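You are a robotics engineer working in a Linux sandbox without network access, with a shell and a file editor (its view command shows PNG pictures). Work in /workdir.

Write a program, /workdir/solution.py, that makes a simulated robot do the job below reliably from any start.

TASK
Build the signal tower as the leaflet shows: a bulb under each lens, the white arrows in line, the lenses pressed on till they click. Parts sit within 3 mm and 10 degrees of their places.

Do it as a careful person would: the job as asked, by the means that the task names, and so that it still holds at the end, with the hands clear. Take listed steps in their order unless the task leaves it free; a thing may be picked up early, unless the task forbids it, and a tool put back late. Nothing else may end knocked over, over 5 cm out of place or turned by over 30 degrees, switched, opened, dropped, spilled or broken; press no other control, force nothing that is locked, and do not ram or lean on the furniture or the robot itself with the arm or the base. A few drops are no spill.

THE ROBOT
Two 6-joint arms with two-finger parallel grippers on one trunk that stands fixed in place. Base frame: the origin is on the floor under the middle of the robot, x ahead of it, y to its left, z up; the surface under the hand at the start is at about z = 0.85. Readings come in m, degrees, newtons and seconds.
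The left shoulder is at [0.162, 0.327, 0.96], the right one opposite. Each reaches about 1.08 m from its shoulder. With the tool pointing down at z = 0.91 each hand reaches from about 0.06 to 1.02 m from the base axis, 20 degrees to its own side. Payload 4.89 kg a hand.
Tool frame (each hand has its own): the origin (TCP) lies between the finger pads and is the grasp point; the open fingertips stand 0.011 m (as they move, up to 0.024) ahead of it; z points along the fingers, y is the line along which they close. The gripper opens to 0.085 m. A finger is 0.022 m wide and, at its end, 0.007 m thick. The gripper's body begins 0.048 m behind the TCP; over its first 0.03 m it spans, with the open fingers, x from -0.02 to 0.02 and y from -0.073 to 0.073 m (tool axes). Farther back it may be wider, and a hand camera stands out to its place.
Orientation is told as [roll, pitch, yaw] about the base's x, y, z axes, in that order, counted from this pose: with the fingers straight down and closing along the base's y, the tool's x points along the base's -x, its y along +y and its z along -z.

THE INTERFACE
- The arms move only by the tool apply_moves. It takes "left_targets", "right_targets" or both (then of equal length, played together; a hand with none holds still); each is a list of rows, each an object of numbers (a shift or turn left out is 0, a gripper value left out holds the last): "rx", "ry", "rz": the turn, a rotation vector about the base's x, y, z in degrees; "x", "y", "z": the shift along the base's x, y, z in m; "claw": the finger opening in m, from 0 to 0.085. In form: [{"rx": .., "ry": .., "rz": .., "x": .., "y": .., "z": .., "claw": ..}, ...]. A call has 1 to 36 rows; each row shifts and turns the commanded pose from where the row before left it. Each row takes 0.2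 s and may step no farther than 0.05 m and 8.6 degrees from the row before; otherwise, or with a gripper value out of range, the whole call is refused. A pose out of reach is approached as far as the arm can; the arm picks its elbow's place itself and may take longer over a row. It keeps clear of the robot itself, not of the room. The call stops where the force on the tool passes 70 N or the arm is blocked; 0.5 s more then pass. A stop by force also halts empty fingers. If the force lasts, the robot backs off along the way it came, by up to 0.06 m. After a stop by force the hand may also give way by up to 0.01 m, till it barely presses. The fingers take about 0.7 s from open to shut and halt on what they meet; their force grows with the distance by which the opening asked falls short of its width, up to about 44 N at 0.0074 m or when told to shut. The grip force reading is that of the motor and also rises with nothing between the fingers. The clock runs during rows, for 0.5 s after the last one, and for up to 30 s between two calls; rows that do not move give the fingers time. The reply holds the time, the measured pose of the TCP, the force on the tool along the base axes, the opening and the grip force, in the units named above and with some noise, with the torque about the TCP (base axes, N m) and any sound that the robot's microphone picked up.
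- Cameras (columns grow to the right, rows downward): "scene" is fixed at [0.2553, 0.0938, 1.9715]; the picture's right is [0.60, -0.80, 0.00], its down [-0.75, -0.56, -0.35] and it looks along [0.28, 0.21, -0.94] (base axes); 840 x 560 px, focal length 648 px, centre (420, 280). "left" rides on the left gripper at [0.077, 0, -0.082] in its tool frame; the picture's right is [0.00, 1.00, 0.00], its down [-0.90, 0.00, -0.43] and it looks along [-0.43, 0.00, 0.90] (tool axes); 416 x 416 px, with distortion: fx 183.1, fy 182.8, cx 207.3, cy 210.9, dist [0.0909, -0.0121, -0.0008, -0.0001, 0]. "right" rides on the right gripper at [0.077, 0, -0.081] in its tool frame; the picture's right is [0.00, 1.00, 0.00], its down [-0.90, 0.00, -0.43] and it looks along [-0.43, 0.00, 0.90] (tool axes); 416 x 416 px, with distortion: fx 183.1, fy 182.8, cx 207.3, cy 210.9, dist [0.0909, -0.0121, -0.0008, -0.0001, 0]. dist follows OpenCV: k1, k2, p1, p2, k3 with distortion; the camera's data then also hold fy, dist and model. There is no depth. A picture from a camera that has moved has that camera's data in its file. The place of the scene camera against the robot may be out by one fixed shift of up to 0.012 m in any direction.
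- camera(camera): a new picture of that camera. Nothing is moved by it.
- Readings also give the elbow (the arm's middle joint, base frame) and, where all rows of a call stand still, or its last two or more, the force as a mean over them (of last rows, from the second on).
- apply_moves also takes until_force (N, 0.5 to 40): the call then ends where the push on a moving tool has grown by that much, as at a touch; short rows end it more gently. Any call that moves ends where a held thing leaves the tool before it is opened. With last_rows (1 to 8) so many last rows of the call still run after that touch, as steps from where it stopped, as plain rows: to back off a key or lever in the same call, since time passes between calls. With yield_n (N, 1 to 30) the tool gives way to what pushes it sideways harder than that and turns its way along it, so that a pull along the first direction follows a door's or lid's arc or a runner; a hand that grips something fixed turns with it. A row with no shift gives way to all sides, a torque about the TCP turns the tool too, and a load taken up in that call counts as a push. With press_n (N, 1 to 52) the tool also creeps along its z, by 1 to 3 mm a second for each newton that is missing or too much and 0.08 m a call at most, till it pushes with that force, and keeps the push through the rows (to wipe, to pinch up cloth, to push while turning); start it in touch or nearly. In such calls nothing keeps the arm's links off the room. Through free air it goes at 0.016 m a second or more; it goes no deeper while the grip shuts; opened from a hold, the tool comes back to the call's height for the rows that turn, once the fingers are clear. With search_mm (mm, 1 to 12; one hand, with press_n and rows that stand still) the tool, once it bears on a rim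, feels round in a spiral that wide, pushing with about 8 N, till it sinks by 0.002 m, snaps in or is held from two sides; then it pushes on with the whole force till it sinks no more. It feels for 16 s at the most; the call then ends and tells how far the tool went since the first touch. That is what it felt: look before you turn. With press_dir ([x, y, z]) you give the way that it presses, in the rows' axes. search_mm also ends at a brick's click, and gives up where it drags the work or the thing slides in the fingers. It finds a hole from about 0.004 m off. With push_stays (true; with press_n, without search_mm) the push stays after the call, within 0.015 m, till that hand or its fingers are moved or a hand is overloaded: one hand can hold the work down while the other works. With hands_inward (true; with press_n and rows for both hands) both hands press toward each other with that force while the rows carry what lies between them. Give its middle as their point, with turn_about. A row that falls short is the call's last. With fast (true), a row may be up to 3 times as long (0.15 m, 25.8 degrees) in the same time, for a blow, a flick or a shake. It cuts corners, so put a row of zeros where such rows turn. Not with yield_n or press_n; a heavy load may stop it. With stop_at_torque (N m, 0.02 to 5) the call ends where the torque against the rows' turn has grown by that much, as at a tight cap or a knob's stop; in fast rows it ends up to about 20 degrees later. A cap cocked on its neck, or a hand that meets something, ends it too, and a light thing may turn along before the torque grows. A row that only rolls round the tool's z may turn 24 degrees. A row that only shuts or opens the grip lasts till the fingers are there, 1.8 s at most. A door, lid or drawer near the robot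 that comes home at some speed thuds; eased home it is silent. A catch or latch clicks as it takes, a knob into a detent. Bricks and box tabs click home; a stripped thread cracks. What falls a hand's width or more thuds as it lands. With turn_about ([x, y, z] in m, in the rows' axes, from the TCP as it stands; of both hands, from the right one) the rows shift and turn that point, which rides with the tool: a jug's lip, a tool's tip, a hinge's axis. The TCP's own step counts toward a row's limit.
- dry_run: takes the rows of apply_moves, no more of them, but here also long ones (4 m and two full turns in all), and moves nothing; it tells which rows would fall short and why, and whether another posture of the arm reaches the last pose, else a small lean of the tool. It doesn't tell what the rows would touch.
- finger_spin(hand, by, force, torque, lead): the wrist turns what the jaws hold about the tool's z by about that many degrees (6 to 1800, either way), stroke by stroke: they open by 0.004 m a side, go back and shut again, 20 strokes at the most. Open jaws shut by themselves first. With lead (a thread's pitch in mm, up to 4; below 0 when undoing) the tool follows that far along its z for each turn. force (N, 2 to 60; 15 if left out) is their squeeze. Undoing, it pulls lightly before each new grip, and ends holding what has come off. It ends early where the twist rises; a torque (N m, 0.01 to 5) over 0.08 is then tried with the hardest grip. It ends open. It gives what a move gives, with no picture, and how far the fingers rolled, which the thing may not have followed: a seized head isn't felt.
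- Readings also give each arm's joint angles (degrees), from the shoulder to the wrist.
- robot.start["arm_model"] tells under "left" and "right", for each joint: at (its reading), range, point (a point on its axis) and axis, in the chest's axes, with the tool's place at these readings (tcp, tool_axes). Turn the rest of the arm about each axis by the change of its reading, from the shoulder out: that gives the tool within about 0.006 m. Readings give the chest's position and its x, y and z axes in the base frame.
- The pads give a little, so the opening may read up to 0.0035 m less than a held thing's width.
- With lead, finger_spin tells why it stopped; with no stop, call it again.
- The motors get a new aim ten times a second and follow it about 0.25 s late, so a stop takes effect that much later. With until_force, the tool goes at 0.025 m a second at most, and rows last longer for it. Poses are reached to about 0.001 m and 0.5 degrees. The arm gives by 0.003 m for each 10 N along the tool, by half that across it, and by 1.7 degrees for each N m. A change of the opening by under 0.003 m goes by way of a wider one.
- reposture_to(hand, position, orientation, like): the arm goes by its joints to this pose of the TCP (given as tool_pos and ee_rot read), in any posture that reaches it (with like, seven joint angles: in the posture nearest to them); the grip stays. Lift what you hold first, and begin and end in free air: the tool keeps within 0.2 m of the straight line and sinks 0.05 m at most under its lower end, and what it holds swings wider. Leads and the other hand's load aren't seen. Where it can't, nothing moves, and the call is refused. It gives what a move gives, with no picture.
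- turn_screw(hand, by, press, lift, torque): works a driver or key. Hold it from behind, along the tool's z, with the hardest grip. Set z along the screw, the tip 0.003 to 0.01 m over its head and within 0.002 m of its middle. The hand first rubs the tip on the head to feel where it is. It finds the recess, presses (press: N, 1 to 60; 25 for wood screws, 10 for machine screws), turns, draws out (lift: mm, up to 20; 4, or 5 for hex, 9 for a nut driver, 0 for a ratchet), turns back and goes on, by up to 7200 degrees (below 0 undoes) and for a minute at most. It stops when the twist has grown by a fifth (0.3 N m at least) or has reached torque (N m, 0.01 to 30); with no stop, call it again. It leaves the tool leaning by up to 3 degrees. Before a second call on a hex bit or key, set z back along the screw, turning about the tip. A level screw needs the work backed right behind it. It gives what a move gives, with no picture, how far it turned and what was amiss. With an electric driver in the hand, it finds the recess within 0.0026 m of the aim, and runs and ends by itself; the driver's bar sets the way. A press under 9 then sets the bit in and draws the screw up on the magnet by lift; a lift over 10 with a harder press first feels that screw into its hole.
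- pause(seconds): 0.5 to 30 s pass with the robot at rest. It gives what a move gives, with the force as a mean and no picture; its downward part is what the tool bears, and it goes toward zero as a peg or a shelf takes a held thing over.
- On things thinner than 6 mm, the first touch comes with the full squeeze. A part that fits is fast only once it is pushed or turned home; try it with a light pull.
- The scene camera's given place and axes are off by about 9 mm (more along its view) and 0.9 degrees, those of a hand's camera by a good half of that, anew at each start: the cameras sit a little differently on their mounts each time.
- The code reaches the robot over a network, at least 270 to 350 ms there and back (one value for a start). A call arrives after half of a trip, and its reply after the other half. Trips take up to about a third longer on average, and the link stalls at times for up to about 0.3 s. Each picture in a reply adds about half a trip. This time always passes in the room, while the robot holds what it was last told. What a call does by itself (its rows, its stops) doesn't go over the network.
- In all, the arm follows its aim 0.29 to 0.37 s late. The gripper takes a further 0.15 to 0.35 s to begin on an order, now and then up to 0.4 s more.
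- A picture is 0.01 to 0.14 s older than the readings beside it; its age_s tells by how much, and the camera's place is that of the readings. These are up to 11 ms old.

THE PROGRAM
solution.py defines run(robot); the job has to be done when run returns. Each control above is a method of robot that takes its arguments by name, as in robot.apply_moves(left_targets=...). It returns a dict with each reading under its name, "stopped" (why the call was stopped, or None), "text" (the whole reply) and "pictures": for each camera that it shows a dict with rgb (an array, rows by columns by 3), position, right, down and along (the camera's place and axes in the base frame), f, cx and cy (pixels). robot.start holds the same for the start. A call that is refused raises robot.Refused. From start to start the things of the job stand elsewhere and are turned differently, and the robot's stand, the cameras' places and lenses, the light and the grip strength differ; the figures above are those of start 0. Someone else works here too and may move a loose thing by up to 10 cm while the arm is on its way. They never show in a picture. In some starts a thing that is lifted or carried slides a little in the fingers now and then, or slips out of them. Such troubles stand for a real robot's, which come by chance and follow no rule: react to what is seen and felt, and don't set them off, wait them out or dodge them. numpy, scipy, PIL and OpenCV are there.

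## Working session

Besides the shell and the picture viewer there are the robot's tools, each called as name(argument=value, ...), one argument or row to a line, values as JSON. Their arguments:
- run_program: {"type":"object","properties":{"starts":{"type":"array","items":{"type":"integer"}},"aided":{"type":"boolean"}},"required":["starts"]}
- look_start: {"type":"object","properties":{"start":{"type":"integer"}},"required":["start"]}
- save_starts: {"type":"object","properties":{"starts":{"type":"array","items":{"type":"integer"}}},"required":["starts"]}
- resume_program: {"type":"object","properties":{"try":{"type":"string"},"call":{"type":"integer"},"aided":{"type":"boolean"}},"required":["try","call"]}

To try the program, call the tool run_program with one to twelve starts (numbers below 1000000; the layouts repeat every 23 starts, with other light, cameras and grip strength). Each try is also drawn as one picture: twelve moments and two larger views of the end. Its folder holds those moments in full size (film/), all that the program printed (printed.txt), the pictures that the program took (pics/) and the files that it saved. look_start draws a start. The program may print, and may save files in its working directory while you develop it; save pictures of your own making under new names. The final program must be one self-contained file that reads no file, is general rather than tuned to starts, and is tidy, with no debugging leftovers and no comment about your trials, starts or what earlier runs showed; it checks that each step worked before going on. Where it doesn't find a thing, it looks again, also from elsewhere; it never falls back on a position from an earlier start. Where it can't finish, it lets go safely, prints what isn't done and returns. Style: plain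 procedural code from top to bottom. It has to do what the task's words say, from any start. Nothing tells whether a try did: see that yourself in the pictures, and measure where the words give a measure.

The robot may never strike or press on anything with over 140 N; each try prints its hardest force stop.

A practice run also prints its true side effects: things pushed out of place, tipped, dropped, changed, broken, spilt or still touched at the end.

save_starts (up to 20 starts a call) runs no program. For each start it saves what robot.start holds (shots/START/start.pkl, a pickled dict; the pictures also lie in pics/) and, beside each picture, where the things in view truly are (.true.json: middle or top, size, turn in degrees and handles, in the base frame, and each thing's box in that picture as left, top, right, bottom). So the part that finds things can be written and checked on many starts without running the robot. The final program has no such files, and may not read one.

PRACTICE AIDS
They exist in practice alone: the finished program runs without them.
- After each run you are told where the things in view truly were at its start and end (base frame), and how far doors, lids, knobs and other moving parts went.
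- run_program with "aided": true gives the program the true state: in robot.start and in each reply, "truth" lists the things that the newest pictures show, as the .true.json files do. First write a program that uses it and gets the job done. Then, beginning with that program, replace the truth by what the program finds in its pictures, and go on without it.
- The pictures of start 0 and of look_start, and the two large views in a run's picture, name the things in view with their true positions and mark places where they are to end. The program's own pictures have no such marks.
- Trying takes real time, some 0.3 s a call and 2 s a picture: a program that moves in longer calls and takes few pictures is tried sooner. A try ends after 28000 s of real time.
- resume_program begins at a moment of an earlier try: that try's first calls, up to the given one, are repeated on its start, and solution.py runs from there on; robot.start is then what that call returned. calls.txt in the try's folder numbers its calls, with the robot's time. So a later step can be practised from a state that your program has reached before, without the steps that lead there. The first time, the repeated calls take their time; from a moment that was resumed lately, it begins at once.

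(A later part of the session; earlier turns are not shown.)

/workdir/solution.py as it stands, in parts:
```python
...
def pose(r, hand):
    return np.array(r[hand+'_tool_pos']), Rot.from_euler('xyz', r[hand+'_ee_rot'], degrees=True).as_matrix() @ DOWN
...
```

View /workdir/v/a.png

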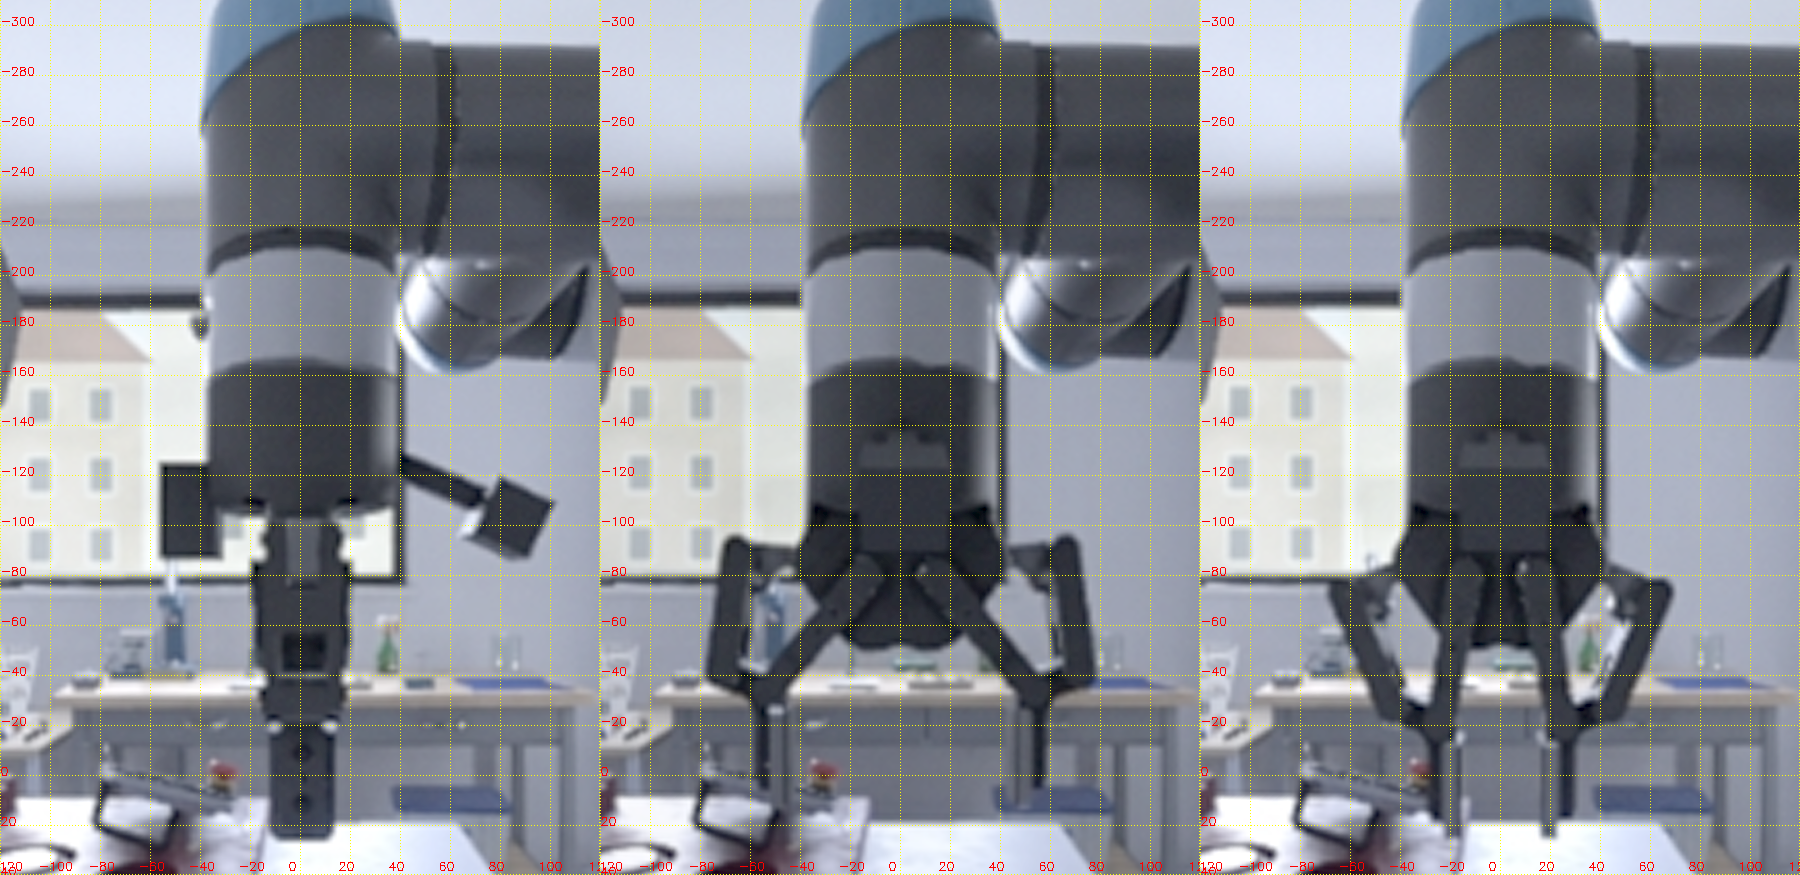

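```bash
cd /workdir; mkdir -p src
cat > src/a_head.py <<'E'
"""Builds the signal tower: bulb, green lens, bulb, orange lens, bulb, red lens."""
import itertools

import cv2
import numpy as np
from scipy.spatial.transform import Rotation

UP = np.array([0.0, 0.0, 1.0])
TOOL_DOWN = np.diag([-1.0, 1.0, -1.0])
HANDS = ("left", "right")
STEPS = ("bulb", "green", "bulb", "orange", "bulb", "red")
TABLE_HEIGHT = 0.85

# Every part is a body of revolution. An outline runs through points of
# (radius in mm, height in mm, material of the stretch that ends there).
NOTHING, BLACK, COLOUR, WHITE, GREY, METAL = range(6)
CROWN = [(21, 0, BLACK), (21, 7, BLACK), (20, 8, BLACK), (17.5, 8, BLACK), (17.5, 0, BLACK), (10, 0, BLACK),
         (10, 8, WHITE), (6.5, 8, WHITE), (6.5, 0, WHITE), (0, 0, BLACK)]
SHELL = [(0, 37, BLACK), (21.5, 37, BLACK), (21.5, 33, BLACK), (21.5, 7, COLOUR), (21.5, 0, BLACK),
         (25, 0, BLACK), (25, 7, BLACK), (25, 33, COLOUR), (25, 40, BLACK)]
OPEN_LENS = SHELL + [(r, h + 40, m) for r, h, m in CROWN]
OUTLINE = {
    "green": OPEN_LENS,
    "orange": OPEN_LENS,
    "red": SHELL + [(23, 42, BLACK), (0, 42, BLACK)],
    "bulb": [(0, 0, METAL), (6, 0, METAL), (6, 12, METAL), (8, 12, GREY), (8, 27, GREY), (7, 27, GREY),
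             (7, 30, COLOUR), (0, 30, COLOUR)],
    "foot": [(50, 0, BLACK), (50, 8, BLACK), (13, 8, BLACK), (13, 43, METAL), (25, 43, BLACK), (25, 75, BLACK)]
            + [(r, h + 75, m) for r, h, m in CROWN],
}
HEIGHT = {kind: max(h for _, h, _ in line) / 1000 for kind, line in OUTLINE.items()}
RADIUS = {kind: max(r for r, _, _ in line) / 1000 for kind, line in OUTLINE.items()}
FOOT_SEAT = 0.075
LENS_PITCH = 0.040
COLLAR = 0.008

# The kit board in its own frame: origin under the foot, x away from the foot's arrow.
BOARD_MIDDLE = np.array([-0.005, 0.0])
BOARD_HALF = np.array([0.08, 0.25])
BOARD_THICKNESS = 0.012
HOLDERS = [(-0.045, 0.11), (-0.045, 0.16), (-0.045, 0.21)]
# The hand comes low only this near to the board; farther out it stays above ZONE_ROOF.
ZONE_FAR, ZONE_SIDE, ZONE_ROOF = 0.29, 0.44, 0.28


E
cat > src/b_geom.py <<'E'
# ---------------------------------------------------------------- geometry

def unit(v):
    return v / (np.linalg.norm(v, axis=-1, keepdims=True) + 1e-12)


def turn(axis, degrees):
    return Rotation.from_rotvec(np.radians(degrees) * np.asarray(axis, float)).as_matrix()


def heading(degrees):
    return np.array([np.cos(np.radians(degrees)), np.sin(np.radians(degrees)), 0.0])


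def azimuth(v):
    return np.degrees(np.arctan2(v[1], v[0]))


def wrap(degrees):
    return (degrees + 180) % 360 - 180


def angle_between(a, b):
    return np.degrees(np.arccos(np.clip(unit(a) @ unit(b), -1, 1)))


def frame_about(z, x=(0.8, 0.6, 0.01)):
    """Axes (as columns) with the given z and with x as near to the given one as may be."""
    z = unit(np.asarray(z, float))
    y = unit(np.cross(z, x))
    return np.column_stack([np.cross(y, z), y, z])


def make_part(kind, middle, axis=UP):
    """A part's z axis points to its top and, once 'arrow' is set, its x axis to its arrow."""
    return {"kind": kind, "middle": np.array(middle, float), "axes": frame_about(axis), "arrow": False}


def half_height(kind, axis):
    return HEIGHT[kind] / 2 * abs(axis[2]) + RADIUS[kind] * np.hypot(axis[0], axis[1])


def to_board(job, points):
    return (points - job["board_origin"]) @ job["board_axes"]


def from_board(job, x, y, z=0.0):
    return job["board_origin"] + job["board_axes"] @ [x, y, z]


def outside_board(job, points):
    """Level distance from the board's edge; below zero over the board."""
    over = np.abs(to_board(job, points)[..., :2] - BOARD_MIDDLE) - BOARD_HALF
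    return corner_distance(over[..., 0], over[..., 1])


def corner_distance(a, b):
    """Signed distance from the region where both a and b are below zero."""
    return np.hypot(np.maximum(a, 0), np.maximum(b, 0)) + np.minimum(np.maximum(a, b), 0)


E
cat > src/e_motion.py <<'E'
# ---------------------------------------------------------------- reach and clearance

def arm_measures(start, hand):
    model = start["arm_model"][hand]
    point = np.array(model["point"])
    across = np.array(model["axis"][1])
    links = [np.linalg.norm(np.cross(point[i + 1] - point[i], across)) for i in (2, 3)]
    wrist = point[4] + across * ((point[6] - point[4]) @ across)
    forward = np.array(model["axis"][5])
    step = (point[6] - wrist) @ forward
    return {"base": point[0] + start["chest position"], "length": sum(links), "wrist": abs(step),
            "offset": (point[6] - point[0]) @ across,
            "tool": np.linalg.norm(model["tcp"] - (wrist + step * forward))}


def posture(job, place, pointing):
    """The wrist for a tool at 'place': spare reach, the tool's x at zero roll, and the wrist's joints."""
    arm = job["arm"][job["hand"]]
    last = place - arm["tool"] * pointing
    out = last - arm["base"]
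    span = max(np.hypot(out[0], out[1]), 0.15)
    across = heading(azimuth(out) - np.degrees(np.arcsin(arm["offset"] / span)) + 90)
    back = unit(np.cross(across, pointing))
    middle = last + arm["wrist"] * back
    first = middle - arm["offset"] * across
    stretch = np.linalg.norm(first - arm["base"])
    spare = min(arm["length"] - 0.008 - stretch, stretch - 0.19, span - 0.21)
    return spare, back, np.array([last, last - 0.04 * pointing, middle, middle + 0.04 * back, first])


def roll_of(back, axes):
    return np.degrees(np.arctan2(-back @ axes[:, 1], back @ axes[:, 0]))


def spare_reach(job, place, axes):
    spare, back, _ = posture(job, place, axes[:, 2])
    return spare if abs(roll_of(back, axes)) < 168 else -1.0


def fingertip(opening):
    """How far the fingertips stand ahead of the TCP."""
    return np.sqrt(0.057 ** 2 - (opening / 2 - 0.0055) ** 2) - 0.0327


def hand_boxes(opening):
    """The fingers and the palm as boxes (low corner, high corner) in the tool frame."""
    g, t = opening / 2, fingertip(opening)
    boxes = [((-0.02, -0.042, -0.103), (0.02, 0.042, -0.05))]
    for x, y0, y1, z0, z1 in [(0.011, g, g + 0.007, t - 0.038, t),
                              (0.011, g + 0.007, g + 0.015, t - 0.045, t - 0.006),
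                              (0.014, g + 0.001, g + 0.036, t - 0.056, t - 0.042),
                              (0.02, g, g + 0.016, t - 0.07, t - 0.04),
                              (0.014, g + 0.016, max(g + 0.036, 0.058), -0.06, t - 0.056),
                              (0.014, 0.04, 0.072, -0.095, -0.055)]:
        boxes += [((-x, y0, z0), (x, y1, z1)), ((-x, -y1, z0), (x, -y0, z1))]
    return np.array(boxes)


def hand_spheres(opening, load=None):
    """The hand and its load as rows of (x, y, z, radius) in the tool frame."""
    spheres = [(0, 0, z, 0.04) for z in np.arange(-0.12, -0.24, -0.025)]
    spheres += [(0.085, 0, -0.102, 0.021), (0.06, 0, -0.116, 0.012)]
    for low, high in [*hand_boxes(opening), np.array([(-0.056, -0.02, -0.125), (-0.03, 0.02, -0.087)])]:
        counts = np.maximum(2, np.ceil((high - low) / 0.02).astype(int) + 1)
        spheres += [(*p, 0) for p in itertools.product(*map(np.linspace, low, high, counts))]
    if load:
        for degrees, side in itertools.product(range(0, 360, 45), (-0.5, 0.5)):
            rim = RADIUS[load["kind"]] * heading(degrees) + side * HEIGHT[load["kind"]] * UP
            spheres.append((*(load["middle"] + load["axes"] @ rim), 0))
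    return np.array(spheres)


def seat_of(job):
    """The middle of the face on which the next bulb and lens sit."""
    return from_board(job, 0, 0, BOARD_THICKNESS + FOOT_SEAT + LENS_PITCH * (job["done"] // 2))


def obstacles(job, without=None):
    """All that stands on the table, as upright cylinders (x, y, radius, top)."""
    x, y, seat = seat_of(job)
    board_top = job["board_origin"][2] + BOARD_THICKNESS
    posts = [(x, y, RADIUS["foot"], board_top + 0.011), (x, y, 0.025, seat), (x, y, 0.021, seat + COLLAR)]
    if job["done"] % 2:
        posts.append((x, y, RADIUS["bulb"], seat + HEIGHT["bulb"]))
    posts += [(*from_board(job, *spot)[:2], 0.012, board_top + 0.008) for spot in HOLDERS]
    for part in job["parts"]:
        if part is not without:
            kind, axis = part["kind"], part["axes"][:, 2]
            radius = np.hypot(RADIUS[kind], HEIGHT[kind] / 2 * min(1, 3 * np.hypot(axis[0], axis[1])))
            posts.append((*part["middle"][:2], radius, part["middle"][2] + half_height(kind, axis)))
    return np.array(posts + job["clutter"])


def post_distance(posts, points):
    beside = np.hypot(points[:, :1] - posts[:, 0], points[:, 1:2] - posts[:, 1]) - posts[:, 2]
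    return corner_distance(beside, points[:, 2:] - posts[:, 3]).min(axis=1)


def clearance(job, place, axes, spheres, posts):
    """The least gaps of hand and wrist: to the table and board, and to the things on them."""
    wrist = posture(job, place, axes[:, 2])[2]
    points = np.vstack([place + spheres[:, :3] @ axes.T, wrist])
    radii = np.r_[spheres[:, 3], 0.055, 0.055, 0.06, 0.06, 0.075]
    local = to_board(job, points)
    ground = np.minimum(local[:, 2], corner_distance(outside_board(job, points), local[:, 2] - BOARD_THICKNESS))
    inside = np.minimum(ZONE_FAR - local[:, 0], ZONE_SIDE - np.abs(local[:, 1]))
    things = np.minimum(post_distance(posts, points), corner_distance(inside, local[:, 2] - ZONE_ROOF))
    behind_fingers = np.r_[spheres[:, 2] < -0.03, [True] * len(wrist)]
    return (ground - radii - 0.008 * behind_fingers).min(), (things - radii - 0.004 * behind_fingers).min()


# ---------------------------------------------------------------- moving

def tool_pose(job):
    reply, hand = job["reply"], job["hand"]
    axes = Rotation.from_euler("xyz", reply[hand + "_ee_rot"], degrees=True).as_matrix() @ TOOL_DOWN
    return np.array(reply[hand + "_tool_pos"]), axes


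def finger_gap(job):
    return job["reply"][job["hand"] + "_finger_gap"]


def send(job, rows, **options):
    """Plays rows on the working hand and notes what was heard. False if they were stopped."""
    for first in range(0, len(rows), 36):
        reply = job["robot"].apply_moves(**{job["hand"] + "_targets": rows[first:first + 36]}, **options)
        job["reply"] = reply
        job["heard"] += " " + str(reply.get("heard") or "")
        if reply["stopped"]:
            return False
    return True


def still(count):
    return [{"x": 0.0}] * count


def rows_through(poses):
    rows = []
    for (p0, a0), (p1, a1) in zip(poses, poses[1:]):
        change = np.r_[p1 - p0, Rotation.from_matrix(a1 @ a0.T).as_rotvec(degrees=True)]
        rows.append(dict(zip(("x", "y", "z", "rx", "ry", "rz"), map(float, change))))
    return rows


def poses_between(job, start, goal, step, gentle=False):
    """Poses on a straight line after 'start', with the wrist rolling the way that its joint allows."""
    (p0, a0), (p1, a1) = start, goal
    r0, r1 = (roll_of(posture(job, p, a[:, 2])[1], a) for p, a in (start, goal))
    count = int(max(np.linalg.norm(p1 - p0) / step, angle_between(a0[:, 0], a1[:, 0]) / 8)) + 1
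    while True:
        shares = np.arange(1, count + 1.0)
        if gentle:
            shares = np.r_[shares[:-1], count - 0.45, count - 0.12, count]
        poses = []
        for s in shares / count:
            place, pointing = p0 + s * (p1 - p0), unit(a0[:, 2] + s * (a1[:, 2] - a0[:, 2]))
            back = posture(job, place, pointing)[1]
            poses.append((place, frame_about(pointing, back) @ turn(UP, r0 + s * (r1 - r0))))
        turns = [np.trace(a.T @ b) for (_, a), (_, b) in zip([start] + poses, poses)]
        if min(turns) > 1 + 2 * np.cos(np.radians(8.4)):
            return poses
        count += 1 + count // 8


def glide(job, place, axes, step=0.02, rest=1, **options):
    """A straight move with no regard to obstacles. False if it was stopped."""
    start = tool_pose(job)
    poses = poses_between(job, start, (place, axes), step, gentle=True)
    return send(job, rows_through([start] + poses) + still(rest), **options)


def settle(job, place, axes):
    """Takes out what is left of the error in the tool's pose."""
    for _ in range(3):
        if np.linalg.norm(tool_pose(job)[0] - place) < 0.0005:
            break
        glide(job, place, axes, step=0.005)


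def set_opening(job, opening):
    if abs(finger_gap(job) - opening) > 0.003:
        send(job, [{"claw": float(opening)}] + still(1))


def route(job, goal, without=None):
    """Corners of a clear way to the goal pose: straight if possible, else over the top."""
    start = tool_pose(job)
    spheres, posts = hand_spheres(finger_gap(job), job["load"]), obstacles(job, without)
    ends = [(pose[0], min(clearance(job, *pose, spheres, posts)) - 0.002) for pose in (start, goal)]
    least_spare = min(0.0, posture(job, start[0], start[1][:, 2])[0]) - 0.003
    base = job["arm"][job["hand"]]["base"]

    def raised(pose, height):
        place = np.r_[pose[0][:2], max(height, pose[0][2])]
        while np.linalg.norm((place - base)[:2]) > 0.6 and posture(job, place, pose[1][:, 2])[0] < 0.005:
            place = place - 0.005 * unit((place - base) * [1, 1, 0])
        return place, pose[1]

    def is_clear(pose):
        need = min([0.022] + [gap + 0.2 * max(0, np.linalg.norm(pose[0] - end) - 0.1)
                              + 0.3 * np.linalg.norm((pose[0] - end)[:2]) for end, gap in ends])
        return (posture(job, pose[0], pose[1][:, 2])[0] > least_spare
                and min(clearance(job, *pose, spheres, posts)) > need)

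    lowest = min(start[0][2], goal[0][2])
    for height in np.arange(lowest, max(lowest, job["board_origin"][2] + 0.4) + 0.01, 0.025):
        corners = [start]
        for corner in (raised(start, height), raised(goal, height)):
            if min(np.linalg.norm(corner[0] - end) for end, _ in ends) > 0.004:
                corners.append(corner)
        corners.append(goal)
        if all(is_clear(pose) for a, b in zip(corners, corners[1:]) for pose in poses_between(job, a, b, 0.012)):
            return corners
    return None


def travel(job, place, axes, without=None):
    """Moves the hand to a pose, clear of everything. False if it did not get there."""
    corners = route(job, (place, axes), without)
    if corners is None:
        return False
    poses = corners[:1]
    for a, b in zip(corners, corners[1:]):
        poses += poses_between(job, a, b, 0.03 if job["load"] else 0.04, gentle=True)
    send(job, rows_through(poses) + still(1))
    reached, reached_axes = tool_pose(job)
    return np.linalg.norm(reached - place) < 0.008 and angle_between(reached_axes[:, 0], axes[:, 0]) < 3


def park(job):
    """Takes the working hand up and back in front of its own shoulder."""
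    base = job["arm"][job["hand"]]["base"]
    return travel(job, base + [0.32, 0.13 * np.sign(base[1]), 0.26], TOOL_DOWN)


def look_at(job, target, bearing, elevation=50, distance=0.16, slack=180):
    """Takes a picture of a point from as nearly the wanted direction as reach and room allow."""
    camera_place, camera_axes = job["camera"][job["hand"]]
    spheres, posts = hand_spheres(finger_gap(job), job["load"]), obstacles(job)
    choices = itertools.product(range(-180, 180, 15), (0, -12, 12, 24), (0, -25, 25), (1, 1.2, 1.5, 2))
    for aside, higher, cant, farther in sorted(
            choices, key=lambda c: abs(c[0]) + 1.5 * abs(c[1]) + 0.7 * abs(c[2]) + 90 * (c[3] - 1)):
        if abs(aside) > slack:
            continue
        left = heading(bearing + aside + 90)
        along = turn(left, elevation + higher) @ heading(bearing + aside)
        axes = turn(along, cant) @ frame_about(along, left) @ camera_axes.T
        place = target - distance * farther * along - axes @ camera_place
        if (spare_reach(job, place, axes) > 0.005 and min(clearance(job, place, axes, spheres, posts)) > 0.016
                and travel(job, place, axes)):
            return take_view(job, job["hand"])
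    return None


E
cat > dev/e3.py <<'E'
import pickle
LOG=[]
def take_view(job,hand):
    r=job['robot'].camera(camera=hand)
    LOG.append(dict(tag=job['tag'],hand=hand,pic=r['pictures'][hand],truth=r['truth'],reply={k:v for k,v in job['reply'].items() if k not in('pictures','truth')}))
    for t in r['truth']: note(job,t)
    return r
def note(job,t):
    n=t['name']
    if n=='bulb' or 'lens' in n:
        k=n.split()[0]
        for p in job['parts']:
            if p['kind']==k and (k!='bulb' or np.linalg.norm(p['middle']-t['centre'])<0.02):
                p['middle']=np.array(t['centre']); return
        job['parts'].append(make_part(k,t['centre']))
def run(robot):
    st=robot.start
    job=dict(robot=robot,reply=st,heard='',load=None,done=0,parts=[],clutter=[],arm={h:arm_measures(st,h) for h in HANDS},camera={},tag='')
    print(job['arm'])
    for h in HANDS:
        job['hand']=h; p,R=tool_pose(job); c=st['pictures'][h]
        job['camera'][h]=(R.T@(c['position']-p),R.T@frame_about(c['along'],c['right']))
    for t in st['truth']: note(job,t)
    g=[t for t in st['truth'] if t['name']=='green lens'][0]['centre']
    f=[t for t in st['truth'] if t['name']=='tower foot']
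    if f: c,y=f[0]['centre'],f[0]['yaw']+90
    else: c,y={-0.375:((0.813,-0.148),-45),-0.261:((0.813,-0.078),-45),-0.145:((0.813,-0.007),-45),0.229:((0.63,0.37),0)}[g[1]]
    job['board_origin']=np.array([c[0],c[1],0.85]); job['board_axes']=turn(UP,y)
    job['clutter']=[(*from_board(job,*q)[:2],0.025,0.97) for q in [(0.13,-0.053),(0.182,-0.106),(0.18,0),(0.232,-0.051),(0.229,0.054),(0.283,0.108)]]
    order=sorted(HANDS,key=lambda h:np.linalg.norm(job['arm'][h]['base']-job['board_origin']))
    job['hand']=order[1]; print('park',park(job)); job['hand']=order[0]
    job['tag']='survey'
    for u,v,b in ((-0.04,0.2,0),(-0.04,0,0),(-0.04,-0.2,0),(0.12,-0.08,70),(0.12,0.08,-70)):
        print('survey',look_at(job,from_board(job,u,v),y+b,65,0.36) is not None,job['reply']['time'])
    job['tag']='foot'
    for b,e,d in ((-90,65,0.15),(-45,45,0.22),(0,35,0.13),(45,80,0.16),(90,60,0.15)):
        print('foot',look_at(job,seat_of(job),y+b,e,d) is not None,job['reply']['time'],job['reply'][job['hand']+'_ee_rot'])
    p,R=tool_pose(job); p=p+[0.01,0.01,0.02]
    for i in range(4):
        glide(job,p,R,step=0.01); print('  err',np.round((tool_pose(job)[0]-p)*1000,1),np.round(Rotation.from_matrix(tool_pose(job)[1]@R.T).as_rotvec(degrees=True),1))
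    for i,part in enumerate(list(job['parts'])):
        job['tag']=part['kind']+str(i)
        b0=azimuth(part['middle']-job['arm'][job['hand']]['base'])
        for b in ((-45,45) if part['kind']=='bulb' else (-120,0,120))[::1 if i%2 else -1]:
            ok=look_at(job,part['middle'],b0+b) is not None
            if ok: LOG[-1]['target']=part['middle']
            print(job['tag'],b,ok,job['reply']['time'],job['reply'][job['hand']+'_ee_rot'],job['reply']['stopped'])
    park(job)
    job['tag']='scene'; take_view(job,'scene')
    pickle.dump(dict(log=LOG,start=st,origin=job['board_origin'],yaw=y),open('log.pkl','wb'))
E
cat src/a_head.py src/b_geom.py src/e_motion.py dev/e3.py > solution.py; python3 - <<'E'
import pickle,json,numpy as np,time,os
import solution as s
from scipy.spatial.transform import Rotation
class Fake:
    def __init__(s_,n):
        s_.start=pickle.load(open(f'shots/{n}/start.pkl','rb')); s_.start['truth']=json.load(open(f'shots/{n}/pics/000_scene.true.json'))['things']; s_.r=dict(s_.start)
    def apply_moves(s_,**k):
        r=dict(s_.r)
        for h in s.HANDS:
            for row in k.get(h+'_targets',[]):
                d=np.array([row.get(a,0) for a in 'xyz']);w=np.array([row.get('r'+a,0) for a in 'xyz']); assert np.linalg.norm(d)<=.05 and np.linalg.norm(w)<=8.6
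                r[h+'_tool_pos']=r[h+'_tool_pos']+d
                r[h+'_ee_rot']=np.round((Rotation.from_rotvec(w,degrees=True)*Rotation.from_euler('xyz',r[h+'_ee_rot'],degrees=True)).as_euler('xyz',degrees=True),2); r['time']+=.2
        s_.r=r; return r
    def camera(s_,camera): return s_.start
f=Fake(16); os.chdir('/tmp'); t=time.time(); s.run(f); print(time.time()-t)
E
```

```text
{'left': {'base': array([0.06  , 0.42  , 0.9601]), 'length': np.float64(0.816946533116503), 'wrist': np.float64(0.09999486000000002), 'offset': np.float64(-0.13393773), 'tool': np.float64(0.24200000037805308)}, 'right': {'base': array([ 0.06  , -0.42  ,  0.9601]), 'length': np.float64(0.8170026695045465), 'wrist': np.float64(0.09993472), 'offset': np.float64(0.13402085999999996), 'tool': np.float64(0.2420000000033862)}}
park True
survey True 6.200000000000003
survey True 7.600000000000004
survey True 9.399999999999999
survey True 11.79999999999999
survey True 16.199999999999974
foot True 18.399999999999967 [-2.0000e-02  4.6000e-01 -1.3504e+02]
foot True 19.99999999999996 [  18.11  -15.93 -113.42]
foot True 22.199999999999953 [ 2.000e-02 -2.953e+01 -4.507e+01]
foot True 24.199999999999946 [-0.01  3.46 -0.05]
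foot True 25.99999999999994 [-1.000e-02 -4.540e+00  4.496e+01]
  err [0. 0. 0.] [0. 0. 0.]
  err [0. 0. 0.] [0. 0. 0.]
  err [0. 0. 0.] [0. 0. 0.]
  err [0. 0. 0.] [0. 0. 0.]
bulb0 45 True 32.19999999999992 [ 1.000e-02 -2.550e+00  6.117e+01] None
bulb0 -45 True 36.59999999999998 [ 1.000e-02 -1.455e+01 -4.383e+01] None
bulb1 -45 True 39.20000000000002 [-16.08 -11.35   1.96] None
bulb1 45 True 41.60000000000005 [-1.000e-02 -2.560e+00  6.907e+01] None
bulb2 45 True 45.60000000000011 [-16.09 -11.36 100.89] None
bulb2 -45 True 49.600000000000165 [ 16.09 -11.34 -34.9 ] None
green3 -120 True 54.20000000000023 [  16.07  -11.33 -130.37] None
green3 0 True 60.00000000000031 [ 1.00e-02 -2.55e+00  1.25e+01] None
green3 120 True 66.0000000000004 [-1.0000e-02 -1.4550e+01  1.6252e+02] None
orange4 120 True 70.80000000000047 [-21.1  -22.36  73.72] None
orange4 0 True 73.4000000000005 [-21.09 -22.37  43.7 ] None
orange4 -120 True 77.40000000000056 [ 21.12 -22.32 -50.03] None
red5 -120 True 81.40000000000062 [   0.    -14.55 -108.39] None
red5 0 True 86.40000000000069 [-0.03  9.46 11.6 ] None
red5 120 True 90.20000000000074 [  0.   -14.55 131.58] None
0.7341902256011963
```

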